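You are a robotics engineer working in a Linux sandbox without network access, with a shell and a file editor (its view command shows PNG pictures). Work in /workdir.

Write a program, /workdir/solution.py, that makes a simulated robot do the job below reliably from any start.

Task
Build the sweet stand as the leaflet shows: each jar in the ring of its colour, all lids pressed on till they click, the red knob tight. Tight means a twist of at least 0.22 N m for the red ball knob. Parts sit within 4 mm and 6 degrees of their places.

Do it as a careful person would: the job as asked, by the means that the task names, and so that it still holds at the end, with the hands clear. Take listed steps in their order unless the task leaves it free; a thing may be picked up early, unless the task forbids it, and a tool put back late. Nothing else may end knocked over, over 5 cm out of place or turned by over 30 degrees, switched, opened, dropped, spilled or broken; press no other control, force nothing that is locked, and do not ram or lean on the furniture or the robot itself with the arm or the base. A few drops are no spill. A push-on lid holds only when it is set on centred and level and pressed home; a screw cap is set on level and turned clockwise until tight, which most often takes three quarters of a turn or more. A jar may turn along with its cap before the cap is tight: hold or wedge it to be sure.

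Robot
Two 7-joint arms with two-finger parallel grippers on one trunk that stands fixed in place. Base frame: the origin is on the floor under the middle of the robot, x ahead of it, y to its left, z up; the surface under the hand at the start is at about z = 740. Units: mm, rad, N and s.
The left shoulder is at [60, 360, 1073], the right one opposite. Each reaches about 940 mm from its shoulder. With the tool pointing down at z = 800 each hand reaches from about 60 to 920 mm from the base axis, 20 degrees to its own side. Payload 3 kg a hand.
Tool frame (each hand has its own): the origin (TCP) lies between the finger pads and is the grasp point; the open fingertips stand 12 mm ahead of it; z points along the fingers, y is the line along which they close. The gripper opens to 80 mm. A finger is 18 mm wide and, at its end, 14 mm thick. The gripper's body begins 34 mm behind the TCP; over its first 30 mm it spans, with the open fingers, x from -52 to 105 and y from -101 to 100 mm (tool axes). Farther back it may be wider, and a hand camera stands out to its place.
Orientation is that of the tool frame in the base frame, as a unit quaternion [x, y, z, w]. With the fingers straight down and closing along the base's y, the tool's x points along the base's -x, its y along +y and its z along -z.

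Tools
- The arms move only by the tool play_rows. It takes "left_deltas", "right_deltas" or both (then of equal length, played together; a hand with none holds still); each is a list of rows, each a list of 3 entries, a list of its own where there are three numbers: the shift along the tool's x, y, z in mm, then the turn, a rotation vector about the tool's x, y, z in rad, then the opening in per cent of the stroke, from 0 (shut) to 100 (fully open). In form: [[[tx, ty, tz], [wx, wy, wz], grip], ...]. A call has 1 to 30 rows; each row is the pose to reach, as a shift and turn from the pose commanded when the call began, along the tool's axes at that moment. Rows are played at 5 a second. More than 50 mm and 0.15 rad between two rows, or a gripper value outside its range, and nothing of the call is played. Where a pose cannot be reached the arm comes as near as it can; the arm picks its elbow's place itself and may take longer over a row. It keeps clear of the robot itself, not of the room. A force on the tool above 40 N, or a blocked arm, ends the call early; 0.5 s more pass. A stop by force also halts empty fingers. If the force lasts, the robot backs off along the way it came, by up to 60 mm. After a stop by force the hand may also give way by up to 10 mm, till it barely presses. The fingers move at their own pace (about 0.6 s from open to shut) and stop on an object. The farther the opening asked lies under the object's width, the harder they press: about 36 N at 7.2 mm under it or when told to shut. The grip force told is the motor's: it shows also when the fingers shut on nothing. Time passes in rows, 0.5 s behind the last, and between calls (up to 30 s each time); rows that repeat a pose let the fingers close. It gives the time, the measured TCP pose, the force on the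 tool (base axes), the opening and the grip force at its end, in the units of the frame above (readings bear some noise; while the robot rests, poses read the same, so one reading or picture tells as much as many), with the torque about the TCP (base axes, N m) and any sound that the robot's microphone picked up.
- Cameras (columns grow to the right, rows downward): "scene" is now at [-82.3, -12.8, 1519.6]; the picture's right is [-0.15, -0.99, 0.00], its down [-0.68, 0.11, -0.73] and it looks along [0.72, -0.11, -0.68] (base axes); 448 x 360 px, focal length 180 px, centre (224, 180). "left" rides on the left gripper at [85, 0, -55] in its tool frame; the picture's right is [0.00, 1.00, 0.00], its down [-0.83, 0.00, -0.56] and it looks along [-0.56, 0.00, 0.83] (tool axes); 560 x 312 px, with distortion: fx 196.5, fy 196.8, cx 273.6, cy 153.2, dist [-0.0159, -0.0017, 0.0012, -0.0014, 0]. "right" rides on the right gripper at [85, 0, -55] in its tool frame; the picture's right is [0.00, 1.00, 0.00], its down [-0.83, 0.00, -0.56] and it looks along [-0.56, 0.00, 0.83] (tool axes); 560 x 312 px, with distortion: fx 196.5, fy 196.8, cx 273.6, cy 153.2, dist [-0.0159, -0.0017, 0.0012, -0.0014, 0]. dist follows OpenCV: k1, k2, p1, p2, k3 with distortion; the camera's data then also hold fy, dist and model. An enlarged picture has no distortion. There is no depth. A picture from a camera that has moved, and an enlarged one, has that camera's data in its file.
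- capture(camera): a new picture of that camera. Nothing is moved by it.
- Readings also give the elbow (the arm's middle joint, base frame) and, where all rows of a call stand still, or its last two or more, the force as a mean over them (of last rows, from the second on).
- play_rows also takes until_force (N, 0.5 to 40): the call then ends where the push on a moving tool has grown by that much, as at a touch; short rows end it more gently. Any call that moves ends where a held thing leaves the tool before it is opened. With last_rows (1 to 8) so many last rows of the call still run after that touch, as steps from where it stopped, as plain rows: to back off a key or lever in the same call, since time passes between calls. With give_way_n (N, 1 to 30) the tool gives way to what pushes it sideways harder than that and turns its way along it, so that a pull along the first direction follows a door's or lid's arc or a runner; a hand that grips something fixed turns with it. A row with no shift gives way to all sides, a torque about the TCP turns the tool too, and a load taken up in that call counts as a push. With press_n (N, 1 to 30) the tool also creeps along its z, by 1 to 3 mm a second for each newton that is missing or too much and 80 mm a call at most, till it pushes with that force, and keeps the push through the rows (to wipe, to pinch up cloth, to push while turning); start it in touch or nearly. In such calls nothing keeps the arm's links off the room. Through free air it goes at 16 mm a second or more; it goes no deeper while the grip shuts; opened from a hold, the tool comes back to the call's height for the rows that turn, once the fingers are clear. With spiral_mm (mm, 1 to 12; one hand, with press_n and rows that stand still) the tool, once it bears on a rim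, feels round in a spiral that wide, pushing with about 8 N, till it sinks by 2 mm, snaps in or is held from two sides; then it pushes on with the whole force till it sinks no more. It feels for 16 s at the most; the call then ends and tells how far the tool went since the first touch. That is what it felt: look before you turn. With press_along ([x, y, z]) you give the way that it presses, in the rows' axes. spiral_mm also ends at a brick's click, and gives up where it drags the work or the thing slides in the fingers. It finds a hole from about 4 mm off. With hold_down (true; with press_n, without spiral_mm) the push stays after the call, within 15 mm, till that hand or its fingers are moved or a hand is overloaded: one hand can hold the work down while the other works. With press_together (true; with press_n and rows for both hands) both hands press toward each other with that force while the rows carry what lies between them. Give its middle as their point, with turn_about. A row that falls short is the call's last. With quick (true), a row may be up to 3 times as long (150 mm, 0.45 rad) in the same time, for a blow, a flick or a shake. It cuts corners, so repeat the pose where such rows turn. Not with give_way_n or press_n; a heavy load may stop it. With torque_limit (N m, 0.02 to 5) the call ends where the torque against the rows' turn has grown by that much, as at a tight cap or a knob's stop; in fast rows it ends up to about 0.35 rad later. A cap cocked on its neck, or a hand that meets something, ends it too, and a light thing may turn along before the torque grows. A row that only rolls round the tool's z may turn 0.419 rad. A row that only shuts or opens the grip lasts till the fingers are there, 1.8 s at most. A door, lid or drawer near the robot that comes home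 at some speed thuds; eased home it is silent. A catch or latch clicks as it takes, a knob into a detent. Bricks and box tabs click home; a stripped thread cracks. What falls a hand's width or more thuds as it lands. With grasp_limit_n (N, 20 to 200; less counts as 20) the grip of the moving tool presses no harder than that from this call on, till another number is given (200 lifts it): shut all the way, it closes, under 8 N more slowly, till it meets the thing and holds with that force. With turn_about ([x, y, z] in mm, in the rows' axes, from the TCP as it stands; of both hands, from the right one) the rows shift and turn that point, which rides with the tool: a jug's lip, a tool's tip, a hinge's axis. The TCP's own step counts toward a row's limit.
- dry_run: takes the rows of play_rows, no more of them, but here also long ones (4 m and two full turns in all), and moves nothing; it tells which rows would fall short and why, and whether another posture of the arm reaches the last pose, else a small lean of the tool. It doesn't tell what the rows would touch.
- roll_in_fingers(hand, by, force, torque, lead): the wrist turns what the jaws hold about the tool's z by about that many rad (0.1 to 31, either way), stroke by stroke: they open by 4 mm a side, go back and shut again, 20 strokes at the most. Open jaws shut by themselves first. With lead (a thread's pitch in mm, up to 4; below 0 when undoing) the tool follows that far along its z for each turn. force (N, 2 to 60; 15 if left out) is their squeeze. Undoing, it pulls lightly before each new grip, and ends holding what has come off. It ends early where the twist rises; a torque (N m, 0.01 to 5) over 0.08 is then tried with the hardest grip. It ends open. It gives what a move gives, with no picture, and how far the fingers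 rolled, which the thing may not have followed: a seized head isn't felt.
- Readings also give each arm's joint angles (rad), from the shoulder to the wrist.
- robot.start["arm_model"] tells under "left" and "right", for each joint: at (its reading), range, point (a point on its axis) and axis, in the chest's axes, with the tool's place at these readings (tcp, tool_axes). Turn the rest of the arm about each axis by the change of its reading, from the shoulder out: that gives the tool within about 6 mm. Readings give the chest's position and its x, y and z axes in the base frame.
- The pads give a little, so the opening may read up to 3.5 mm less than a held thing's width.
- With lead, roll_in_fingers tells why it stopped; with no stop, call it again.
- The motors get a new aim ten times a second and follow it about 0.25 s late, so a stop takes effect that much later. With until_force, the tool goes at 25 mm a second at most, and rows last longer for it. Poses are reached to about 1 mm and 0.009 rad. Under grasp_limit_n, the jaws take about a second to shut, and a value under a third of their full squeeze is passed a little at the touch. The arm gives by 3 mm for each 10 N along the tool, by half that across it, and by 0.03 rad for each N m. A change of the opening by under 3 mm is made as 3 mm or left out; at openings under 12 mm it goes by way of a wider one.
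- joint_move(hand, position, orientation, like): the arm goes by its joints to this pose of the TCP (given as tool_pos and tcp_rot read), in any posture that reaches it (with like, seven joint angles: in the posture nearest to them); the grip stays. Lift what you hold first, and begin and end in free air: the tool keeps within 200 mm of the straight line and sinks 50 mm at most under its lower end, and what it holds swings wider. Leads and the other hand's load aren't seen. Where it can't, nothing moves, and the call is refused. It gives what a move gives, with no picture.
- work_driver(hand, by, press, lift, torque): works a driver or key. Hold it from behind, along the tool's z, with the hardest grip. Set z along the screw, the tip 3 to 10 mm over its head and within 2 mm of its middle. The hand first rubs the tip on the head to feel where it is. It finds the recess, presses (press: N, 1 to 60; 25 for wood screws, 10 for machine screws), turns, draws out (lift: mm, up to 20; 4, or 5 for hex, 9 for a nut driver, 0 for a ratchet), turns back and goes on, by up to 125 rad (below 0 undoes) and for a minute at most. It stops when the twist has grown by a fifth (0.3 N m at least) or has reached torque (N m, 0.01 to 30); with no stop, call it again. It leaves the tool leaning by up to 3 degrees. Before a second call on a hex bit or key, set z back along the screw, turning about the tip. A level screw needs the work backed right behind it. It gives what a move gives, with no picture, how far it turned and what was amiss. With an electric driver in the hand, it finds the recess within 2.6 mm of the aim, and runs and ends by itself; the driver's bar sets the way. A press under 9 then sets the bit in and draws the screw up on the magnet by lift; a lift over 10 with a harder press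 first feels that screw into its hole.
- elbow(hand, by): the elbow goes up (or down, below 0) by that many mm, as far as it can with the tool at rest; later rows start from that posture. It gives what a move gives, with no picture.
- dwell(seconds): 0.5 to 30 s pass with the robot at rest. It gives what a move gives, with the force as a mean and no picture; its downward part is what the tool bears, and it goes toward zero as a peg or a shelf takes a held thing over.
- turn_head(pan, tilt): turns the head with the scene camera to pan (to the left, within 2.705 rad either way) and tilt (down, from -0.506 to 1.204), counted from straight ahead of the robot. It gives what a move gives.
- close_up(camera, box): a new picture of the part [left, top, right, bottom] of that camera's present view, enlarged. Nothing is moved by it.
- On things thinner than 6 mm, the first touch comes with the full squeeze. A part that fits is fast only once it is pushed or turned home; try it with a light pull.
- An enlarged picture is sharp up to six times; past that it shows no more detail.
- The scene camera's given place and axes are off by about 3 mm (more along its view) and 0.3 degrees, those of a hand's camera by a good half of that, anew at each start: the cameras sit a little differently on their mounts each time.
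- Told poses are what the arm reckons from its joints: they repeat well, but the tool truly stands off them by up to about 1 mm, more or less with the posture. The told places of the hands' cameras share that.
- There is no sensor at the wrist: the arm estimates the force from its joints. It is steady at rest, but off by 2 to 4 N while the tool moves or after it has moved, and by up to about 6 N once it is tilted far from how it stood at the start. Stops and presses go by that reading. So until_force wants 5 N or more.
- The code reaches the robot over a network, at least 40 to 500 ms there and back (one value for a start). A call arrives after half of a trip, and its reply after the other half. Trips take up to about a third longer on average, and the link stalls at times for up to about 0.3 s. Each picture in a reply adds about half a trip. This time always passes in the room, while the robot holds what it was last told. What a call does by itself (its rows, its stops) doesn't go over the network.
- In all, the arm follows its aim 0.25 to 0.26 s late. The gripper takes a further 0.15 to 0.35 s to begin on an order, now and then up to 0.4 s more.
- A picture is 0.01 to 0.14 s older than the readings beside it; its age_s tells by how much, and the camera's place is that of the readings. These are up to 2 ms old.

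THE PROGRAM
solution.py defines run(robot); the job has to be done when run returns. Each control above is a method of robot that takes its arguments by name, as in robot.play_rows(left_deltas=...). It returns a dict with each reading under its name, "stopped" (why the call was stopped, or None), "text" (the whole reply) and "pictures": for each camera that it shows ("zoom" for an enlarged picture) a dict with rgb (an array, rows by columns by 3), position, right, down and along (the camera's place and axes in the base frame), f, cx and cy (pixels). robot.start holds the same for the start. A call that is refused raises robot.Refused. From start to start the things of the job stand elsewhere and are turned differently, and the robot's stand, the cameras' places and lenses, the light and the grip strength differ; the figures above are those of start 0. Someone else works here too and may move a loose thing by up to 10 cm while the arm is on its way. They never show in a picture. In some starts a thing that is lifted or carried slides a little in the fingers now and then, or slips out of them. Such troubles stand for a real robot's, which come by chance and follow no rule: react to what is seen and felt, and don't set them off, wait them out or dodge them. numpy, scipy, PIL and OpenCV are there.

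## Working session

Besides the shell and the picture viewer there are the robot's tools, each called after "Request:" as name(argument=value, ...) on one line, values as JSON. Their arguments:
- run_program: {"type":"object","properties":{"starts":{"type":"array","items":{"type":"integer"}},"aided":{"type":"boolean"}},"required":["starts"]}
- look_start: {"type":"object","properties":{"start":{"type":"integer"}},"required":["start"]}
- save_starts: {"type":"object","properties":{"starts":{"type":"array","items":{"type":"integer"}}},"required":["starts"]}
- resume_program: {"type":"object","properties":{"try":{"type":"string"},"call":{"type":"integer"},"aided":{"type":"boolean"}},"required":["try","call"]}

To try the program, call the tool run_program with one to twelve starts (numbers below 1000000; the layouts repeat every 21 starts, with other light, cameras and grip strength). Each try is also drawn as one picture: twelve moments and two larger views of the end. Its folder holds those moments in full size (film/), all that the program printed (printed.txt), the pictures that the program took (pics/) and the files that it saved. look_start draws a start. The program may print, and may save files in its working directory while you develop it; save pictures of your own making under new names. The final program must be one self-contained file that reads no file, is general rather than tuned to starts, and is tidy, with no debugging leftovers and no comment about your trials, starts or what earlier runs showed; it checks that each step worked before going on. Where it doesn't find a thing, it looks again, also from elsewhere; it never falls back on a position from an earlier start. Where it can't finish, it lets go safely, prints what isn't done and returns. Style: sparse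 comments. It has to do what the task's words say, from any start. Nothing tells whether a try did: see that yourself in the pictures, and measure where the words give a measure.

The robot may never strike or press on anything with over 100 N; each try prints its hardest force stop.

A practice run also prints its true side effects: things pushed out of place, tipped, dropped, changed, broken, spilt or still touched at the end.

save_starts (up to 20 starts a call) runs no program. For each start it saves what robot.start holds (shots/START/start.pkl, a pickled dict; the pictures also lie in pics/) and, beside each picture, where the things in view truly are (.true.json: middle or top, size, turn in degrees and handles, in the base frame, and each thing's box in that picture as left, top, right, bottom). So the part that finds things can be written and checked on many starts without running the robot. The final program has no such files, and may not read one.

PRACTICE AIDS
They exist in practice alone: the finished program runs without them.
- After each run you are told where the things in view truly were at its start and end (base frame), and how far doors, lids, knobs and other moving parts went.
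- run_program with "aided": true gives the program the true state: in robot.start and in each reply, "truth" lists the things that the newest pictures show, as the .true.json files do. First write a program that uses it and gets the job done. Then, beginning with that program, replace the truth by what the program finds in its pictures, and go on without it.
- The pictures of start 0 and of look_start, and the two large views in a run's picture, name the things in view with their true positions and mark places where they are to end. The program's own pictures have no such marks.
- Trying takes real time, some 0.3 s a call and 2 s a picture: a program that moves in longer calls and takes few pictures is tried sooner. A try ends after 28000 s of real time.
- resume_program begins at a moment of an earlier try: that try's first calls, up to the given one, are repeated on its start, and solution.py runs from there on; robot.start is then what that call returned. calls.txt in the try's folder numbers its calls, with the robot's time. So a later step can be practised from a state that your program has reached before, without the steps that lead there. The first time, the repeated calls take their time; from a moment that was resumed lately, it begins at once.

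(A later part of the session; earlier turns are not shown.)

```bash
cd /workdir && ls && cat build.sh && wc -l src/* && cat src/a_kin.py src/b_move.py
```

```text
build.sh
exp1.py
exp2.py
exp3.py
kin.py
lib0.py
pics
runs
shots
solution.py
src
start0
tmp
#!/bin/sh
cd /workdir
cat src/[a-f]_*.py > solution.py
[ "$1" = log ] && cat src/z_log.py >> solution.py
python3 -c "import ast;ast.parse(open('/workdir/solution.py').read())" && wc solution.py
  151 src/a_kin.py
  229 src/b_move.py
  204 src/c_see.py
  101 src/d_parts.py
  123 src/e_survey.py
  586 src/f_job.py
   64 src/z_log.py
 1458 total
"""Builds the sweet stand: jars, lids, sleeves, upper tier and knob, in the order of the leaflet."""
from functools import cache
from typing import NamedTuple

import cv2
import numpy as np
from scipy.optimize import linear_sum_assignment
from scipy.signal import fftconvolve
from scipy.sparse.csgraph import dijkstra
from scipy.spatial.transform import Rotation

UP = np.array([0.0, 0.0, 1.0])
DEG = np.pi / 180
TABLE = 740.0
WALL_Y = 505.0
PAD = np.array([0.0, 0.0, 6.0])
YAWS = np.arange(-180, 180, 5) * DEG


def rot_z(a):
    c, s, o = np.cos(a), np.sin(a), np.zeros(np.shape(a))
    return np.moveaxis(np.array([[c, -s, o], [s, c, o], [o, o, o + 1]]), (0, 1), (-2, -1))


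def rot_y(a):
    c, s, o = np.cos(a), np.sin(a), np.zeros(np.shape(a))
    return np.moveaxis(np.array([[c, o, s], [o, o + 1, o], [-s, o, c]]), (0, 1), (-2, -1))


def attitude(yaw, pitch):
    """Tool axes with level jaws; the camera faces along yaw and the fingers lean that way by pitch."""
    return rot_z(yaw) @ rot_y(np.pi - np.asarray(pitch, float))


def wrap(a):
    return (a + np.pi) % (2 * np.pi) - np.pi


def apply(R, v):
    return (R @ np.asarray(v, float)[..., None])[..., 0]


def norm(v):
    return np.linalg.norm(v, axis=-1)


def unit(v):
    return v / norm(v)[..., None]


def polar(r, azimuth, z):
    return np.array([r * np.cos(azimuth * DEG), r * np.sin(azimuth * DEG), z])


def heading(R):
    return np.arctan2(R[..., 1, 0] - R[..., 0, 1], R[..., 0, 0] + R[..., 1, 1])


def tilt(R):
    return np.arccos(np.clip(R[..., 2, 2], -1, 1))


class Kinematics:
    """Closed-form model of one arm; the left arm is the mirror image of the right one."""
    UPPER, FORE, HAND = np.array([82.5, 0, 316]), np.array([-82.5, 0, 384]), np.array([-88.0, 0, 207])

    def __init__(self, side, start):
        model = start['arm_model'][side]
        self.limits = np.array(model['range'])
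        self.shoulder = np.array(model['point'][0]) + start['chest position']
        self.mirror = np.array([1, -1 if side == 'left' else 1, 1])

    def forward(self, q):
        """TCP, tool axes, and the arm's links as balls (centre, radius)."""
        q = np.moveaxis(np.asarray(q, float), -1, 0)
        R3 = rot_z(q[0]) @ rot_y(q[1]) @ rot_z(q[2])
        R4 = R3 @ rot_y(q[3])
        R5 = R4 @ rot_z(q[4])
        R6 = R5 @ rot_y(q[5])
        elbow = R3 @ self.UPPER
        wrist = elbow + R4 @ self.FORE
        links = [(elbow, 85), (elbow / 2, 70)]
        links += [(wrist + R5 @ [0, y, -z], r) for y, z, r in (
            (-10, 0, 52), (35, 0, 54), (82, 0, 50), (82, 50, 42), (76, 100, 42), (55, 150, 48),
            (20, 200, 56), (0, 260, 62), (0, 330, 66))]
        links += [(wrist + R6 @ [-44, 0, 0], 50)]
        centres = np.stack([c for c, _ in links], -2) * self.mirror + self.shoulder
        tcp = (wrist + R6 @ self.HAND) * self.mirror + self.shoulder
        return tcp, R6 @ rot_z(q[6]) * np.outer(self.mirror, self.mirror), centres, np.array([r for _, r in links])

    def inverse(self, p, R, q7):
        """Joint angles with the elbow up for a given last joint; NaN where the pose is out of reach."""
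        R6 = R * np.outer(self.mirror, self.mirror) @ rot_z(-q7)
        wrist = (p - self.shoulder) * self.mirror - R6 @ self.HAND
        a, b = norm(self.UPPER), norm(self.FORE)
        straight = np.arctan2(82.5, 316) + np.arctan2(82.5, 384)
        with np.errstate(invalid='ignore'):
            q4 = straight + np.arccos((norm(wrist) ** 2 - a * a - b * b) / (2 * a * b))
            v4 = rot_y(-q4) @ self.UPPER + self.FORE
            v6 = apply(np.swapaxes(R6, -1, -2), wrist)
            spread = np.arccos(v4[..., 2] / np.hypot(v6[..., 0], v6[..., 2]))
        found = []
        for sign in (1, -1):
            q6 = wrap(sign * spread - np.arctan2(v6[..., 0], v6[..., 2]) - 1) + 1
            u = apply(rot_y(q6), v6)
            q5 = wrap(np.arctan2(0, v4[..., 0]) - np.arctan2(u[..., 1], u[..., 0]))
            R3 = R6 @ rot_y(-q6) @ rot_z(-q5) @ rot_y(-q4)
            for s in (1, -1):
                q1 = np.arctan2(s * R3[..., 1, 2], s * R3[..., 0, 2])
                q3 = np.arctan2(s * R3[..., 2, 1], -s * R3[..., 2, 0])
                q2 = s * np.arccos(np.clip(R3[..., 2, 2], -1, 1))
                found.append(np.stack([q1, q2, q3, q4, q5, q6, q7 + 0 * q1], -1))
        return np.stack(found, -2)

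    def margin(self, q):
        return np.nan_to_num(np.minimum(q - self.limits[:, 0], self.limits[:, 1] - q).min(-1), nan=-1)


def box_balls(xs, ys, zs, r, step):
    axes = [np.linspace(lo + r, hi - r, max(1, int(np.ceil((hi - lo - 2 * r) / step)) + 1)) for lo, hi in (xs, ys, zs)]
    grid = np.stack(np.meshgrid(*axes), -1).reshape(-1, 3)
    return np.c_[grid, np.full(len(grid), r)]


HAND_BALLS = np.vstack([
    box_balls((-20, 20), (-102, 102), (-46, -34), 6, 9.5),
    box_balls((-21, 21), (-104, 104), (-124, -38), 21, 20),
    box_balls((-53, -31), (-16, 16), (-100, -46), 4, 8),
    box_balls((75, 107), (-14, 14), (-82, -48), 10, 8),
    [[x, 0, -95 + (x - 30) * 0.55, 6] for x in range(30, 80, 8)],
    [[0, y, -135, 26] for y in (-68, -45, 45, 68)],
    [[0, 0, -z, 46] for z in range(135, 270, 22)],
    [[0, 0, -100, 34]]])


def hand_balls(opening):
    finger = [[x, y, z, r] for x in (-5, 5) for y, z, r in (
        (4, 8, 4.5), (10, 8, 4.5), (4, 0, 4.5), (10, 0, 4.5), (14, -8, 5), (18, -16, 5), (21, -23, 5), (20, -31, 6))]
    finger = np.array(finger) + [0, opening / 2, 0, 0]
    return np.vstack([finger, finger * [1, -1, 1, 1], HAND_BALLS])


def gap_to(cylinders, centres, radii):
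    """Least distance from balls to upright cylinders given as rows of x, y, radius, bottom, top."""
    gap = np.full(centres.shape[:-2], 500.0)
    for x, y, r, z0, z1 in cylinders:
        side = np.hypot(centres[..., 0] - x, centres[..., 1] - y) - r
        end = np.abs(centres[..., 2] - (z0 + z1) / 2) - (z1 - z0) / 2
        d = np.hypot(np.maximum(side, 0), np.maximum(end, 0)) + np.minimum(np.maximum(side, end), 0)
        gap = np.minimum(gap, (d - radii).min(-1))
    return gap


class Trouble(Exception):
    """A step did not work as planned."""


class Refusal(Trouble):
    """The robot would not make a move."""


class Space:
    """What the arms keep clear of: upright cylinders, the table, the wall on the left and the leaflet."""

    def __init__(self, cylinders, leaflet_x):
        self.cylinders, self.leaflet_x = cylinders, leaflet_x

    def gap(self, centres, radii):
        x, y, z = np.moveaxis(centres, -1, 0)
        leaflet = np.maximum(np.maximum(0.92 * (self.leaflet_x - x) + 0.39 * (z - TABLE), y + 235), z - 1010)
        room = (np.minimum(leaflet, WALL_Y - y) - radii).min(-1)
        return np.minimum(room, gap_to(self.cylinders, centres, radii))

    def tool_gap(self, p, R, balls):
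        """Gap of tool-borne balls to all things, and their height over the trays' rims."""
        centres = p[..., None, :] + balls[:, :3] @ np.swapaxes(R, -1, -2)
        return self.gap(centres, balls[:, 3]), (centres[..., 2] - balls[:, 3]).min(-1) - (TABLE + 12)


def shortfall(value, wanted):
    return np.maximum(0, 1 - value / wanted) ** 2


class Arm:
    LAST_JOINT = np.arange(-3.5, 1.95, 0.04)

    def __init__(self, robot, side):
        self.robot, self.side = robot, side
        self.kin = Kinematics(side, robot.start)
        self.grip = 100.0
        self.mount = np.zeros(3)
        self.parked = False
        self.way_out = None
        self.heard = ''
        self.rng = np.random.default_rng(0)
        self.hold(None)
        self.read(robot.start)

    def hold(self, part, foot=None, axes=None):
        """Notes what is in the hand, with its foot and axes in the tool frame."""
        self.held, self.foot, self.axes, self.load = part, foot, axes, np.zeros((0, 4))
        if part:
            balls = part.balls()
            self.load = np.c_[foot + balls[:, :3] @ axes.T, balls[:, 3]]

    def foot_pos(self):
        return self.p + self.R @ self.foot

    def read(self, reply):
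        self.p = np.array(reply[self.side + '_tool_pos'], float)
        self.R = Rotation.from_quat(reply[self.side + '_tcp_rot']).as_matrix()
        self.q = np.array(reply[self.side + '_joint angles'], float)
        self.force = np.array(reply[self.side + '_wrist_force'], float)
        self.opening = reply[self.side + '_opening']
        self.heard += ' '.join(line for line in reply['text'].splitlines() if line.startswith('heard'))
        part = self.held
        if part:
            part.pos, part.R = self.foot_pos(), self.R @ self.axes
            if self.opening < 0.6 * part.kind.width:
                part.astray = True
                self.hold(None)
                raise Trouble(f'the {part.name} slipped out')
        return reply

    def call(self, tool, **arguments):
        try:
            return self.read(tool(**arguments))
        except self.robot.Refused as refusal:
            raise Refusal(f'{self.side} arm: {refusal}') from None

    def cylinders(self):
        _, _, centres, radii = self.kin.forward(self.q)
        hand = np.array([[0, y, -70, 60] for y in (-60, 0, 60)] + [[0, 0, 0, 55], [80, 0, -65, 35], [0, 0, -200, 60]])
        centres, radii = np.vstack([centres, self.p + hand[:, :3] @ self.R.T]), np.r_[radii, hand[:, 3]]
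        return [(x, y, r + 20, z - r - 20, z + r + 20) for (x, y, z), r in zip(centres, radii)]

    def play(self, rows, **options):
        rows = [[np.asarray(t, float).tolist(), np.asarray(w, float).tolist(), self.grip] for t, w in rows]
        return self.call(self.robot.play_rows, **{self.side + '_deltas': rows}, **options)

    def stay(self, rows=2, **options):
        return self.play([(np.zeros(3), np.zeros(3))] * rows, **options)

    def jaws(self, opening):
        self.grip = float(np.clip(opening / 0.8, 0, 100))
        self.stay()

    def slide(self, shift, step=15.0, **options):
        """Straight move by a shift in base axes."""
        n = int(np.clip(np.ceil(norm(shift) / step), 1, 30))
        return self.play([(self.R.T @ shift * k / n, np.zeros(3)) for k in range(1, n + 1)], **options)

    def roll(self, angle, **options):
        n = int(np.clip(np.ceil(abs(angle) / 0.14), 1, 30))
        return self.play([(np.zeros(3), angle * k / n * UP) for k in range(1, n + 1)], **options)

    def jump(self, p, R, like=None):
        like = self.q if like is None else like
        reply = self.call(self.robot.joint_move, hand=self.side, position=np.asarray(p).tolist(), like=like.tolist(),
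                          orientation=Rotation.from_matrix(R).as_quat().tolist())
        if reply['stopped']:
            raise Trouble(f'{self.side} arm {reply["stopped"]}')

    def swing(self, q, halvings=2):
        try:
            self.jump(*self.kin.forward(q)[:2], q)
        except Refusal:
            if not halvings:
                raise
            self.swing((self.q + q) / 2, halvings - 1)
            self.swing(q, halvings - 1)

    def back_out(self):
        """Rises straight to the height from which the hand came down."""
        if self.way_out is not None and self.way_out > self.p[2] + 2:
            if self.slide((self.way_out - self.p[2]) * UP, 10)['stopped']:
                self.stay()
                raise Trouble(f'the {self.side} hand was stopped on its way up')
        self.way_out = None

    def postures(self, p, R):
        q = self.kin.inverse(p, R, self.LAST_JOINT).reshape(-1, 7)
        q = q[self.kin.margin(q) > 0.06]
        return q[(q[:, 3] > 0.68) & (np.abs(q[:, 0]) < 1.9) & (q[:, 1] > -0.9) & (np.abs(q[:, 2]) < 2.0)]

    def nearest(self, p, R, like):
        q = self.postures(p, R)
        return q[norm(q - like).argmin()] if len(q) else None

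    def strain(self, q, space):
        """Cost of postures: near things, near the joints' ends, stretched or with the elbow swung far out."""
        _, _, centres, radii = self.kin.forward(q)
        gap = np.minimum(space.gap(centres, radii), (centres[..., 2] - radii).min(-1) - TABLE - 20)
        cost = (3 * shortfall(gap, 45) + shortfall(self.kin.margin(q), 0.35) + shortfall(q[..., 3] - 0.6, 0.35)
                + 0.03 * (q[..., 4] ** 2 + q[..., 2] ** 2) + 0.004 * q[..., 6] ** 2)
        return np.where((gap > 8) & (centres[..., 0, 2] > 1080), cost, np.inf)

    def approaches(self, point, pitch, opening, rise, space):
        """For each yaw, the cost and top posture of coming straight down till the pads are at point."""
        R, balls = attitude(YAWS, pitch + 0 * YAWS), hand_balls(opening)
        low = point - R @ PAD
        heights = np.linspace(0, rise, int(rise / 22) + 2)
        gap, floor = space.tool_gap(low + heights[:, None, None] * UP, R, balls)
        gap, floor = gap.min(0), floor.min(0)
        costs, tops = np.full(len(YAWS), np.inf), [None] * len(YAWS)
        for i in np.flatnonzero((gap > 3.5) & (floor > 0)):
            q = self.postures(low[i], R[i])
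            high = self.postures(low[i] + rise * UP, R[i])
            if len(q) and len(high):
                apart = norm(q[:, None] - high)
                cost = np.maximum(self.strain(q, space), self.strain(high, space)[apart.argmin(1)])
                cost += 0.3 * np.maximum(0, apart.min(1) - rise / 150) ** 2
                costs[i], tops[i] = cost.min() + 3 * shortfall(gap[i], 25), high[apart[cost.argmin()].argmin()]
        return costs, tops

    def gaps(self, q, space):
        p, R, centres, radii = self.kin.forward(q)
        gap, floor = space.tool_gap(p, R, np.vstack([hand_balls(self.opening), self.load]))
        links = np.minimum(space.gap(centres, radii), (centres[..., 2] - radii).min(-1) - TABLE - 12)
        gap = np.minimum(np.minimum(gap, floor + 5), links - 8)
        if self.held:
            gap = np.where(tilt(R @ self.axes) < max(12 * DEG, tilt(self.R @ self.axes) + 8 * DEG), gap, -50)
        return gap, p

    def route(self, goal, space):
        """Postures to pass on the way to goal, from a lazily checked roadmap."""
        ends = np.array([self.q, goal])
        end_gap, end_p = self.gaps(ends, space)
        end_R = self.kin.forward(ends)[1]
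        yaw = np.arctan2(-end_R[:, 0, 1], end_R[:, 1, 1])
        pitch = np.arctan2(-end_R[:, 2, 0], -end_R[:, 2, 2])

        def clear(a, b):
            n = int(max(np.abs(b - a)[:4].max() / 0.025, np.abs(b - a).max() / 0.07)) + 3
            gap, p = self.gaps(np.linspace(a, b, n), space)
            wanted = (end_gap - 2.5 + 0.12 * norm(p[:, None] - end_p)).min(1)
            return (gap >= np.minimum(wanted, 20)).all()

        nodes, checked = list(ends), {}
        for spread in (0, 40, 70, 110, 150, 200):
            for k in range(24 if spread else 0):
                t = (0, 1)[k % 2] if k < 8 else self.rng.random()
                like = ends[0] + t * (ends[1] - ends[0])
                p = end_p[0] + t * (end_p[1] - end_p[0]) + self.rng.normal(0, spread * (0.3 if k < 8 else 1), 3)
                p[2] = max(p[2], end_p[:, 2].min()) + self.rng.random() * 1.5 * spread
                turn = wrap(yaw[1] - yaw[0] - (ends[0, 6] - ends[1, 6]) * self.kin.mirror[1])
                turn += (ends[0, 6] - ends[1, 6]) * self.kin.mirror[1]
                facing = yaw[0] + t * turn + self.rng.normal(0, spread / 250)
                q = self.nearest(p, attitude(facing, pitch[0] + t * (pitch[1] - pitch[0])), like)
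                if q is not None and self.gaps(q, space)[0] > min(22, end_gap.min() + 5):
                    nodes.append(q)
            weight = norm((np.array(nodes)[:, None] - nodes) * [1.5, 1.5, 1, 1.5, 0.7, 0.7, 0.4]) + 0.3
            for (i, j), ok in checked.items():
                weight[i, j] = weight[j, i] = weight[i, j] if ok else 0
            for _ in range(150):
                before = dijkstra(weight, indices=1, return_predecessors=True)[1]
                if before[0] < 0:
                    break
                path = [0]
                while path[-1] != 1:
                    path.append(before[path[-1]])
                for i, j in zip(path, path[1:]):
                    key = (min(i, j), max(i, j))
                    if key not in checked:
                        checked[key] = clear(nodes[i], nodes[j])
                    if not checked[key]:
                        weight[i, j] = weight[j, i] = 0
                        break
                else:
                    return [nodes[i] for i in path]
        raise Trouble(f'no free way for the {self.side} arm')

    def travel(self, goal, space):
        path = self.route(goal, space)
        self.parked = False
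        for a, b in zip(path, path[1:]):
            length = norm(np.diff(self.kin.forward(np.array([a, b]))[0], axis=0))[0]
            n = int(max(length / 300, np.abs(b - a)[:6].max() / 1.2)) + 1
            for q in np.linspace(a, b, n + 1)[1:]:
                self.swing(q)
```

```bash
cd /workdir && cat src/c_see.py src/d_parts.py
```

```text
# Colours are differences of the logarithms of red, green and blue from their mean.
COLOURS = {'red': (0.56, -0.25, -0.31), 'orange': (0.56, -0.02, -0.54), 'yellow': (0.44, 0.21, -0.65),
           'green': (-0.13, 0.33, -0.20), 'blue': (-0.28, -0.05, 0.33), 'purple': (0.06, -0.24, 0.18),
           'pink': (0.30, -0.22, -0.08), 'white': (0.05, 0.01, -0.06)}
TRAY_COLOUR = np.array([-0.25, 0.0, 0.25])
LIGHT, ANY = np.full(3, 0.58), np.zeros(3)
PICTURE, FOCAL = np.array([560.0, 312.0]), 196.5
CAMERA = np.array([85.0, 0.0, -54.5])
CAMERA_AXES = np.array([[0, 1, 0], [-0.827, 0, -0.5622], [-0.5622, 0, 0.827]]).T
X, Y, Z, _, _, TURN = np.diag([1, 1, 1, DEG, DEG, DEG])


def tone(colour):
    """The mix of channels in which a colour stands out from both table and tray."""
    return LIGHT if colour == 'white' else unit(COLOURS[colour] - TRAY_COLOUR / 2)


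# An outline is rows of point, tangent, outward direction and the tone that falls off outward (ANY: not known).
def arc(eye, centre, r, mix, part=0, inner=False):
    """A level circle; part 1 is its half that faces the eye, -1 the other half."""
    a = np.linspace(0, 2 * np.pi, int(24 + 1.2 * r), endpoint=False)
    out = np.stack([np.cos(a), np.sin(a), 0 * a], 1)
    points = centre + r * out
    rows = np.stack([points, np.cross(UP, out), -out if inner else out, mix + 0 * out], 1)
    return rows[part * ((eye - points) * out).sum(1) >= 0]


def line(a, b, out, mix, step=2.0):
    points = np.linspace(a, b, int(norm(np.subtract(b, a)) / step) + 3)[1:-1]
    return np.stack(np.broadcast_arrays(points, unit(np.subtract(b, a)), np.array(out, float), mix), 1)


def flanks(eye, r, z0, z1, mix):
    """The two straight edges that an upright cylinder shows."""
    if np.hypot(*eye[:2]) < r + 0.12 * abs(eye[2] - z0):
        return np.zeros((0, 4, 3))
    heading, spread = np.arctan2(eye[1], eye[0]), np.arccos(r / np.hypot(*eye[:2]))
    outs = [np.array([np.cos(a), np.sin(a), 0]) for a in (heading - spread, heading + spread)]
    return np.vstack([line(r * out + z0 * UP, r * out + z1 * UP, out, mix, 2 + (z1 - z0) / 40) for out in outs])


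def ball(eye, centre, r, squash):
    sight = (eye - centre) / [1, 1, squash]
    turn = Rotation.align_vectors([sight], [UP])[0].as_matrix()
    rows = arc(eye, r * r / norm(sight) * UP, r * np.sqrt(1 - (r / norm(sight)) ** 2), ANY)
    rows[:, :3] = rows[:, :3] @ turn.T * [1, 1, squash]
    rows[:, 0] += centre
    return rows


def ring(eye, foot, colour):
    mix, top = tone(colour), foot + RING_HEIGHT * UP
    return np.vstack([arc(eye, foot + UP, 30.8, mix, 1), arc(eye, top, 31.3, mix, -1),
                      arc(eye, top, 27.5, mix, 1, True), arc(eye, foot + 2.5 * UP, 27.6, mix, -1, True)])


def hidden(points, eye, cylinders):
    """Which points lie behind upright cylinders."""
    mask = np.zeros(len(points), bool)
    ray = eye - points
    for x, y, r, z0, z1 in cylinders:
        ends = np.clip((np.array([[z0], [z1]]) - points[:, 2]) / (ray[:, 2] + 1e-9), 0, 1)
        to_axis = [x, y] - points[:, :2]
        t = np.clip((to_axis * ray[:, :2]).sum(1) / (norm(ray[:, :2]) ** 2 + 1e-9), ends.min(0), ends.max(0))
        mask |= (norm(to_axis - t[:, None] * ray[:, :2]) < r) & (ends[0] != ends[1])
    return mask


class View:
    """An enlarged picture of a hand's camera; mount is how far the camera sits off its told place, in tool axes."""

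    def __init__(self, picture, mount):
        self.axes = np.array([picture[key] for key in ('right', 'down', 'along')]).T
        self.R = self.axes @ CAMERA_AXES.T
        self.p = picture['position'] - self.R @ CAMERA
        self.eye = picture['position'] + self.R @ mount
        self.f, self.centre = picture['f'], np.array([picture['cx'], picture['cy']]) - 0.5
        self.tones = np.log(cv2.GaussianBlur(picture['rgb'].astype(np.float32), (0, 0), 1.1) + 15)
        self.slopes = [cv2.Scharr(self.tones, -1, dx, 1 - dx, scale=1 / 32) for dx in (1, 0)]
        self.free = np.zeros(self.tones.shape[:2], np.float32)
        self.free[3:-3, 3:-3] = 1

    def project(self, points):
        d = (points - self.eye) @ self.axes
        return self.centre + self.f * d[..., :2] / np.maximum(d[..., 2:], 1)

    def cover_hand(self, opening):
        """Marks where the fingers and the gripper's body block the view."""
        sections = [(9.5, -1.5, 14, 13), (9.5, -1.5, 14, -6), (11, 5, 25, -16), (15, 8, 30, -34)]
        solids = [[(x, side * (opening / 2 + y), z) for width, inner, outer, z in pair for x in (-width, width) for y in (inner, outer)]
                  for pair in zip(sections, sections[1:]) for side in (1, -1)]
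        solids += [[(x, y, z) for x in (-21, 21) for y in (-104, 104) for z in (-33, -60)]]
        for corners in solids:
            pixels = self.project(self.p + np.array(corners) @ self.R.T).round().astype(np.int32)
            cv2.fillConvexPoly(self.free, cv2.convexHull(pixels), 0)

    @staticmethod
    def sample(image, pixels):
        grid = pixels.astype(np.float32).reshape(-1, pixels.shape[-2], 2)
        return cv2.remap(image, grid, None, cv2.INTER_LINEAR).reshape(pixels.shape[:-1] + image.shape[2:])

    def contrast(self, pixels, normals, mix):
        """Steepness of the picture across and along edges."""
        gx, gy = (self.sample(slope, pixels) for slope in self.slopes)
        nx, ny = normals[:, :1], normals[:, 1:]
        across, along = -gx * nx - gy * ny, gx * ny - gy * nx
        known = mix.any(1)
        return [np.where(known, (g * mix).sum(-1), norm(g)) for g in (across, along)]

    def agreement(self, pixels, normals, mix):
        across, along = self.contrast(pixels, normals, mix)
        return (np.maximum(across, 0) ** 2 - along ** 2) / (across ** 2 + along ** 2 + 0.015 ** 2)

    def edges(self, outline, pos, R, blockers):
        """The visible part of an outline at a pose: points, pixels, normals in the picture and tones."""
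        rows = outline(R.T @ (self.eye - pos))
        points, tangents, outs = pos + rows[:, 0] @ R.T, rows[:, 1] @ R.T, rows[:, 2] @ R.T
        pixels = self.project(points)
        normals = unit(self.project(points + 0.1 * tangents) - pixels)[:, ::-1] * [1, -1]
        normals *= np.sign(((self.project(points + 0.1 * outs) - pixels) * normals).sum(1))[:, None]
        seen = (self.sample(self.free, pixels) > 0.9) & ~hidden(points, self.eye, blockers)
        return points[seen], pixels[seen], normals[seen], rows[seen, 3]

    def offsets(self, pixels, normals, mix, reach):
        """How far out along the normals the picture's edges lie, and how sure each is."""
        steps = np.arange(-reach, reach + 0.1, 0.5)
        across, along = self.contrast(pixels + steps[:, None, None] * normals, normals, mix)
        peak = (across[1:-1] >= across[:-2]) & (across[1:-1] > across[2:]) & (across[1:-1] > 1.5 * abs(along[1:-1]))
        merit = peak * np.sqrt(np.maximum(across[1:-1], 0)) * np.exp(-(steps[1:-1, None] / reach) ** 2)
        k, i = merit.argmax(0) + 1, np.arange(len(pixels))
        before, top, after = across[k - 1, i], across[k, i], across[k + 1, i]
        fine = np.clip((before - after) / np.minimum(4 * (before - 2 * top + after), -1e-9), -0.25, 0.25)
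        return steps[k] + fine, (merit.max(0) > 0) * top ** 2 / (top ** 2 + 0.015 ** 2)


class Fit(NamedTuple):
    pos: np.ndarray
    R: np.ndarray
    share: float  # of the visible outline that lies on edges
    in_view: bool = True


def turn_about(point, axis):
    return DEG * np.r_[np.cross(point, axis), axis]


def match(views, outline, pos, R, motions, spans, blockers=()):
    """Fits an outline to pictures. Each motion is a shift and a turn about pos, searched within its span."""
    motions, spans = np.array(motions, float), np.array(spans, float)

    def linearise():
        for view in views:
            points, pixels, normals, mix = view.edges(outline, pos, R, blockers)
            if len(points):
                moved = points + 0.01 * (motions[:, None, :3] + np.cross(motions[:, None, 3:], points - pos))
                yield view, pixels, normals, mix, (view.project(moved) - pixels) / 0.01

    def move(amounts):
        twist = amounts @ motions
        return pos + twist[:3], Rotation.from_rotvec(twist[3:]).as_matrix() @ R

    seen = list(linearise())
    if sum(len(pixels) for _, pixels, *_ in seen) < 22:
        return Fit(pos, R, 0.0, False)
    rates = np.max([np.sqrt((flow ** 2).sum(2).mean(1)) for *_, flow in seen], 0)
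    counts = (spans * rates / 2.2).astype(int)
    while np.prod(2 * counts + 1) > 9000:
        counts[counts.argmax()] -= 1
    grid = np.stack(np.meshgrid(*[np.arange(-n, n + 1) * s / max(n, 1) for n, s in zip(counts, spans)]), -1)
    grid = grid.reshape(-1, len(spans))
    merit = sum(view.agreement(pixels + np.tensordot(grid, flow, 1), normals, mix).sum(1)
                for view, pixels, normals, mix, flow in seen)
    total = grid[(merit * (1 - 0.1 * ((grid / spans) ** 2).mean(1))).argmax()]
    pos, R = move(total)
    for reach in (4, 3, 2.5, 2.5):
        rows = [(np.einsum('kni,ni->nk', flow, normals), *view.offsets(pixels, normals, mix, reach))
                for view, pixels, normals, mix, flow in linearise()]
        if not rows:
            return Fit(pos, R, 0.0)
        J, off, sure = (np.concatenate(column) for column in zip(*rows))
        step, prior = np.zeros(len(spans)), 50 / spans ** 2
        for _ in range(5):
            weight = sure / (1 + ((off - J @ step) / (0.25 * reach)) ** 2)
            step = np.linalg.solve(J.T * weight @ J + np.diag(prior), J.T * weight @ off - prior * total)
        total = total + step
        pos, R = move(step)
    return Fit(pos, R, float((sure * (abs(off - J @ step) < 1.2)).mean()))


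def pad_outline(eye):
    """Edges of the black pads of the open fingers, in the tool frame."""
    edges = [((8.8, 49.1, -4), (8.8, 49.1, 9), (0, 1, 0), -LIGHT), ((8.8, 44, 9.7), (8.8, 49, 9.7), UP, -LIGHT),
             ((8.8, 44, -5.2), (8.8, 47.8, -5.2), -UP, -LIGHT), ((-8.8, 44, -5.2), (-8.8, 47.8, -5.2), (-1, 0, 0), ANY),
             ((8.8, 47.8, -5.2), (-8.8, 47.8, -5.2), (0, 1, 0), -LIGHT)]
    return np.vstack([line(a * side, b * side, out * side, mix, 0.7) for a, b, out, mix in edges
                      for side in np.array([[1, 1, 1], [1, -1, 1]])])


def mount_from(picture):
    view = View(picture, np.zeros(3))
    fit = match([view], pad_outline, view.p, view.R, np.c_[view.R.T, np.zeros((3, 3))], (8, 6, 9))
    return view.R.T @ (view.p - fit.pos), fit.share


class Kind(NamedTuple):
    shape: tuple  # cylinders as radius, bottom, top
    grip: float = 0  # height of the grasp over the foot
    width: float = 0  # opening when held
    wide: float = 0  # opening on the way in
    pitches: tuple = ()  # how the fingers may lean when the part is fitted
    rise: float = 0  # height over its place from which it comes straight down


JAR = Kind(((27, 0, 57), (21.5, 57, 75)), 70, 41, 56, (0, 10, 5, 20, 30, 35), 60)
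LID = Kind(((25.5, 0, 13), (8, 13, 28)), 21.5, 14.6, 34, (0, 10, 5, 20, 30, 35), 50)
LONG = Kind(((10, 0, 125),), 113, 19.4, 40, (55, 60), 256)
SHORT = Kind(((10, 0, 60),), 46, 19.4, 40, (0, 10, 20), 90)
TIER = Kind(((86, 0, 13), (12, 0, 40)), 25, 23.7, 42, (-45, -50, -40), 132)
KNOB = Kind(((16.5, 0, 36),), 21, 32, 50, (0,), 38)
BASE = Kind(((112, 0, 44),))
ROD = Kind(((5, 0, 269),))

PLATE, TIER_PLATE, RING_HEIGHT, LID_SEAT, ROD_TOP = 36, 5, 8, 66, 269
STACK = {LONG: 36, TIER: 161, SHORT: 201, KNOB: 261}
LOWER = {'blue': 36, 'green': -36, 'orange': 108, 'yellow': -108, 'red': 180}
UPPER = {'purple': 0, 'white': 120, 'pink': -120}


class Part:
    def __init__(self, name, kind, colour=None):
        self.name, self.kind, self.colour = name, kind, colour
        self.radius, self.height = kind.shape[0][0], kind.shape[-1][2]
        self.pos, self.R = None, np.eye(3)
        self.seat = None  # where it was last meant to go
        self.on_stand = False  # rides with the base
        self.fitted = False
        self.astray = False  # has to be looked for round its last place
        self.misses = 0

    def cylinders(self):
        if tilt(self.R) > 4 * DEG:
            balls = self.balls()
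            return [(x, y, r + 2, z - r, z + r) for (x, y, z), r in zip(self.pos + balls[:, :3] @ self.R.T, balls[:, 3])]
        x, y, z = self.pos
        return [(x, y, r, z + z0, z + z1) for r, z0, z1 in self.kind.shape]

    def balls(self):
        rows = []
        for r, z0, z1 in self.kind.shape:
            if r < 17:
                rows += [(0, 0, z, r) for z in np.linspace(z0 + 6, z1 - 6, int((z1 - z0) / 8) + 1)]
            else:
                rows += [(*polar(r - 6, a, z), 6.5) for a in np.linspace(0, 360, int(0.6 * r), endpoint=False)
                         for z in np.linspace(z0 + 6, z1 - 6, int((z1 - z0) / 16) + 1)]
        return np.array(rows, float)

    def stands_at(self, seat):
        return norm((self.pos - seat)[:2]) < 3.5 and abs(self.pos[2] - seat[2]) < 3.5 and tilt(self.R) < 4 * DEG

    def ring(self, colour):
        """Middle of the floor of one of this plate's rings."""
        local = polar(76, LOWER[colour], PLATE) if self.kind is BASE else polar(52, UPPER[colour], TIER_PLATE)
        return self.pos + self.R @ local

    def outline(self, eye):
        top = self.height * UP
        if self.kind is BASE:
            rows = [arc(eye, PLATE * UP, 111.7, ANY)] + [ring(eye, polar(76, a, PLATE), c) for c, a in LOWER.items()]
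        elif self.kind is ROD:
            rows = [arc(eye, top, 2.9, ANY), flanks(eye, 4.7, ROD_TOP - 40, ROD_TOP - 11, ANY)]
        elif self.kind is TIER:
            rows = [ring(eye, polar(52, UPPER[c], TIER_PLATE), c) for c in ('purple', 'pink')]
            rows += [arc(eye, TIER_PLATE * UP, 86, ANY), arc(eye, top, 12, ANY)]
        elif self.kind is JAR:
            mix = ANY if self.colour == 'white' else tone(self.colour)
            rows = [arc(eye, 16.5 * UP, 26.8, mix, 1), arc(eye, 36.4 * UP, 26.8, ANY, 1), arc(eye, 3.6 * UP, 26.8, ANY, 1),
                    flanks(eye, 26.8, 8, 55, ANY), arc(eye, 74.6 * UP, 20.6, ANY, -1)]
        elif self.kind is LID:
            rim = arc(eye, 10.7 * UP, 25.1, ANY, int(eye[2] < 30))
            rows = [rim[~hidden(rim[:, 0], eye, [(0, 0, 8.5, 11, 28)])], arc(eye, 0.2 * UP, 25, ANY, 1),
                    flanks(eye, 25, 0, 11, ANY), arc(eye, 27.3 * UP, 7.2, ANY, -1 if eye[2] > 40 else 1)]
        elif self.kind is KNOB:
            head, neck = ball(eye, 21 * UP, 16.7, 0.935), arc(eye, np.zeros(3), 9, ANY, 1)
            rows = [head[abs(head[:, 0, 2] - 22) < 13], neck[~hidden(neck[:, 0], eye, [(0, 0, 16, 12, 28)])]]
        else:
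            rows = [flanks(eye, 10, 0, self.height, ANY), arc(eye, top, 9.9, ANY, int(eye[2] < top[2] + 15))]
            if eye[2] > top[2] + 15:
                rows += [arc(eye, top, 5.4, LIGHT, inner=True)]
        return np.vstack(rows)

    def fit(self, views, span, blockers=()):
        """Its place in these views, within span of where it is thought to be."""
        motions, spans = ([X, Y, TURN], (span, span, 4)) if self.kind in (BASE, TIER) else ([X, Y], (span, span))
        return match(views, self.outline, self.pos, self.R, motions, spans, blockers)

    def fit_freely(self, views, pos, R, span, blockers):
        """Like fit, from any guess and with height and tilt left open."""
        fit = match(views, self.outline, pos, R, [X, Y, Z], (span, span, 6), blockers)
        turns = [turn_about(0.35 * self.height * R[:, 2], axis) for axis in R.T[:3 if self.kind is TIER else 2]]
        if fit.share > 0.2:
            fit = match(views, self.outline, fit.pos, fit.R, [X, Y, *turns], [3, 3] + [14] * len(turns), blockers)
            fit = match(views, self.outline, fit.pos, fit.R, [X, Y, Z, *turns], [3, 3, 4] + [5] * len(turns), blockers)
        return fit
```

```bash
cd /workdir && cat src/e_survey.py src/z_log.py
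```

```text
class TopView:
    """Pictures from above, laid on level planes over the table."""
    STEP = 2.0
    CELLS = np.stack(np.meshgrid(np.arange(440, 1000, STEP), np.arange(-760, 440, STEP), indexing='ij'), -1)
    TRAY = np.array([317.0, 308.0])

    def __init__(self, views):
        self.views = views
        self.room = np.full(self.CELLS.shape[:2], np.inf)

    def layers(self, z):
        cells = np.dstack([self.CELLS, np.full(self.CELLS.shape[:2], z)])
        for view in self.views:
            pixels = view.project(cells)
            yield view.sample(view.tones, pixels), view.sample(view.free, pixels) > 0.9

    @staticmethod
    def slope(image, blur):
        down, right = np.gradient(cv2.GaussianBlur(image.astype(np.float32), (0, 0), blur))
        return down + 1j * right

    def offsets(self, reach):
        steps = self.STEP * np.arange(-int(reach / self.STEP), int(reach / self.STEP) + 1)
        return np.add.outer(steps, 1j * steps)

    def circles(self, z, radii, mix, blur=0.7, power=1):
        """How well level circles are outlined around each cell; a negative radius is a hole, power 2 takes any edge."""
        total, count = 0, 0.7
        for tones, seen in self.layers(z):
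            slope = self.slope(tones @ mix, blur)
            total, count = total + seen * (-slope / (abs(slope) + 0.025)) ** power, count + seen
        offset, kernel = self.offsets(max(radii) + 4), 0
        for r in radii:
            rim = np.maximum(0, 1 - abs(abs(offset) - abs(r)) / self.STEP)
            kernel = kernel + rim / rim.sum() * (-np.sign(r) * np.exp(-1j * np.angle(offset))) ** power
        return fftconvolve(total / count, kernel / len(radii), 'same').real

    def sweets(self, z):
        """How lumpy and of what colour each cell is."""
        lumps, colour, count = 0, 0, 1e-6
        for tones, seen in self.layers(z):
            slope = self.slope(tones @ LIGHT, 0.5)
            slope = seen * slope / (abs(slope) + 0.06)
            energy, a, b = (cv2.GaussianBlur(m, (0, 0), 3) for m in (abs(slope) ** 2, (slope ** 2).real, (slope ** 2).imag))
            lumps, count = lumps + seen * np.log(energy - np.hypot(a, b) + 0.01), count + seen
            colour = colour + seen[..., None] * (tones - tones.mean(2, keepdims=True))
        lumps = np.exp((lumps + 0.3 * np.log(0.01)) / (count + 0.3))
        return cv2.GaussianBlur(lumps, (0, 0), 5), cv2.GaussianBlur(colour / count[..., None], (0, 0), 4)

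    def trays(self):
        """Corners of the two blue trays, the left one first."""
        blue, count = 0, 1e-6
        for tones, seen in self.layers(TABLE + 10):
            blue, count = blue + seen * (tones[..., 2] - tones[..., 0] > 0.25), count + seen
        yaws, covers = np.arange(-9, 9.1, 1.5) * DEG, []
        for yaw in yaws:
            offset = self.offsets(200) * np.exp(-1j * yaw)
            inside = (abs(offset.real) < self.TRAY[0] / 2) & (abs(offset.imag) < self.TRAY[1] / 2)
            covers.append(fftconvolve(blue / count, inside / inside.sum(), 'same'))
        trays = []
        for side in (1, -1):
            cover = np.array(covers) * (side * (self.CELLS[..., 1] + 170) > 150)
            k, i, j = np.unravel_index(cover.argmax(), cover.shape)
            if cover.max() > 0.2:
                trays.append(cv2.boxPoints((self.CELLS[i, j].tolist(), self.TRAY.tolist(), yaws[k] / DEG)))
        return trays

    def claim(self, score, radius, least):
        """The best cell that no other part takes up, if it is good enough."""
        score = np.where(self.room > radius - 4, score, -1)
        if score.max() < least:
            return None
        cell = self.CELLS.reshape(-1, 2)[score.argmax()]
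        self.keep_off(cell, radius)
        return cell

    def keep_off(self, pos, radius):
        self.room = np.minimum(self.room, norm(self.CELLS - pos[:2]) - radius)

    def find(self, parts, trays):
        """Fits for those of the parts that are seen standing on the table or the trays."""
        lumps, colours = self.sweets(TABLE + 55)
        detectors = {
            BASE: lambda: (self.circles(TABLE + PLATE, [112], LIGHT, power=2), 0.3),
            TIER: lambda: (self.circles(TABLE + 8, [86], LIGHT), 0.48),
            LONG: lambda: (self.circles(TABLE + 127, [10, -5.5], LIGHT, 0.5), 0.43),
            SHORT: lambda: (self.circles(TABLE + 62, [10, -5.5], LIGHT, 0.5), 0.45),
            LID: lambda: (self.circles(TABLE + 14, [25.5], LIGHT) - lumps / 2, 0.44),
            KNOB: lambda: (self.circles(TABLE + 24, [17], tone('red'), 1) - lumps, 0.35)}
        found = {}
        for kind, detector in detectors.items():
            wanted = [part for part in parts if part.kind is kind]
            if wanted:
                score, least = detector()
                found.update({part: self.claim(score, part.radius, least) for part in wanted})
        jars = [part for part in parts if part.kind is JAR]
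        lumps[(self.CELLS[..., 0] > 900) & (self.CELLS[..., 1] < -200)] = 0
        cells = [cell for cell in (self.claim(lumps, 24, 0.18) for _ in jars) if cell is not None]
        if cells:
            seen = colours[tuple(((cells - self.CELLS[0, 0]) / self.STEP).astype(int).T)]
            misfit = norm(seen[:, None] - [COLOURS[jar.colour] for jar in jars])
            found.update({jars[j]: cells[i] for i, j in zip(*linear_sum_assignment(misfit ** 2)) if misfit[i, j] < 0.4})
        return {part: self.refine(part, cell, trays) for part, cell in found.items() if cell is not None}

    def refine(self, part, cell, trays):
        pos = np.append(cell, TABLE if part.kind is BASE else floor_at(cell, trays))
        if part.kind not in (BASE, TIER):
            span = 8 if part.kind is JAR else 4
            return match(self.views, part.outline, pos, np.eye(3), [X, Y], (span, span))
        turns = rot_z(np.arange(0, 360, 3) * DEG)
        merit = [sum(view.agreement(*edges[1:]).sum() for view in self.views
                     for edges in [view.edges(part.outline, pos, R, ())] if len(edges[0])) for R in turns]
        return match(self.views, part.outline, pos, turns[np.argmax(merit)], [X, Y, TURN], (4, 4, 4))


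def depth_in(trays, xy):
    return max(cv2.pointPolygonTest(tray, (float(xy[0]), float(xy[1])), True) for tray in trays)


def floor_at(xy, trays):
    return TABLE + 4 * (depth_in(trays, xy) > 0)


import pickle, time, sys, traceback
np.set_printoptions(precision=1, suppress=True, linewidth=200)
LOG, ST = [], dict(n=0, truth=[], t=0.0)
OUT = open('log.txt', 'w')
def say(*a): print(*a, file=OUT, flush=True)
_print = print
def print(*a): _print(f'[{ST["t"]:.0f}]', *a); say(f'[{ST["t"]:.0f}] >>>', *a)
_match, _read, _View, _call = match, Arm.read, View.__init__, Arm.call
def picture(self, arm, box):
    o = self.robot.close_up(camera=arm.side, box=[int(round(e)) for e in box]); ST['n'] += 1
    ST['truth'] = o.get('truth') or []; p = o['pictures']['zoom']
    if 'heard' in o['text']: say('    ! in picture', o['text'])
    LOG.append(dict(k='pic', n=ST['n'], side=arm.side, opening=arm.opening, p=arm.p, R=arm.R, truth=ST['truth'], mount=arm.mount, held=arm.held and arm.held.name, t=ST['t'],
                    cam={k: v for k, v in p.items() if k != 'rgb'}, by=[f.name for f in traceback.extract_stack()[-7:-1]]))
    return p
Scene.picture = picture
def vinit(self, p, m): _View(self, p, m); self.n = ST['n']
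View.__init__ = vinit
def true_of(part, pos):
    key = {'base': 'stand base', 'rod': 'stand base', 'upper tier': 'upper tier', 'long sleeve': 'long', 'short sleeve': 'short', 'lid': 'jar lid', 'knob': 'knob'}.get(part, part.split()[0] + ' sweet')
    c = [t for t in ST['truth'] if key in t['name']]
    if not c: return None
    P = lambda t: np.array([*t['centre'][:2], t['foot_top_z'][0]])
    t = min(c, key=lambda t: norm(P(t) - pos))
    return None if part == 'lid' and norm(P(t) - pos) > 30 else (P(t), t['yaw'] + 90, t['tilt'])
def match(views, outline, pos, R, motions, spans, blockers=()):
    out = _match(views, outline, pos, R, motions, spans, blockers)
    f = sys._getframe(1); by = f.f_code.co_name
    if by == 'fit': by = f.f_back.f_code.co_name
    name = outline.__self__.name if hasattr(outline, '__self__') else outline.__name__
    tr = true_of(name, out[0])
    LOG.append(dict(k='match', by=by, name=name, outline=outline.__name__, ns=[v.n for v in views], pos=pos, R=R, motions=motions, spans=spans, blockers=blockers if by != 'fit_freely' else (), out=tuple(out), true=tr))
    if by not in ('survey', '<listcomp>', 'fit_freely') and not (by == 'refine' and ST['n'] < 12) or by == 'fit_freely' and out[2] > 0.4:
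        e = '' if tr is None else f'err {out[0] - tr[0]} prior {pos - tr[0]}' + (f' yaw {wrap(heading(out[1]) - tr[1] * DEG) / DEG:.1f}' if name in ('base', 'upper tier') else '') + (f' truetilt {tr[2]}' if tr[2] else '')
        say(f'    #{views[0].n} {by} {name} share {out[2]:.2f}{"" if out[3] else " hidden"} moved {out[0] - pos} tilt {tilt(out[1]) / DEG:.1f} {e}')
    return out
def read(self, reply):
    ST['t'] = reply['time']
    x = [l for l in reply['text'].split('\n') if l.startswith('heard') or 'left the tool' in l or 'short' in l or 'limit' in l or 'rolled' in l or 'twist' in l or 'block' in l]
    if x: say('    !', ST['t'], x, reply[self.side + '_tool_pos'], reply[self.side + '_opening'], [f.name for f in traceback.extract_stack()[-7:-2]])
    if any('limit' in l or 'thud' in l or 'crack' in l for l in x): print(x)
    return _read(self, reply)
Arm.read = read
def call(self, tool, **k):
    try: return _call(self, tool, **k)
    except Refusal as e: say('    ! refused', e, self.p, self.q.tolist(), k); raise
Arm.call = call
def traced(cls, name, show):
    f = getattr(cls, name)
    def g(self, *a, **k):
        t = time.process_time(); r = f(self, *a, **k); say(f'  [{ST["t"]:.0f}] {name}', show(self, a, r), f'cpu {time.process_time() - t:.1f}'); return r
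    setattr(cls, name, g)
traced(Handling, 'plan', lambda s, a, r: (a[0].side, a[1].name, a[2].round().tolist(), r and [round(x / DEG) for x in (r[0].pitch, r[1].pitch, r[0].yaw, r[1].yaw)]))
traced(Handling, 'take', lambda s, a, r: (a[0].side, a[1].name, a[0].opening))
traced(Handling, 'sink', lambda s, a, r: f'{a[1]:.0f} {r:.1f} force {a[0].force}')
traced(Scene, 'survey', lambda s, a, r: [p.name for p in s.parts if p.pos is None or p.astray])
traced(Scene, 'search', lambda s, a, r: (a[0].name, a[0].pos, tilt(a[0].R) / DEG))
for n in ('seat_jar', 'close_jar', 'thread', 'start_knob', 'tighten'): traced(Job, n, lambda s, a, r: a[0].name + ' DONE')
_run = run
def run(robot):
    try: _run(robot)
    finally: pickle.dump(LOG, open('log.pkl', 'wb')); print('cpu', round(time.process_time()))
```

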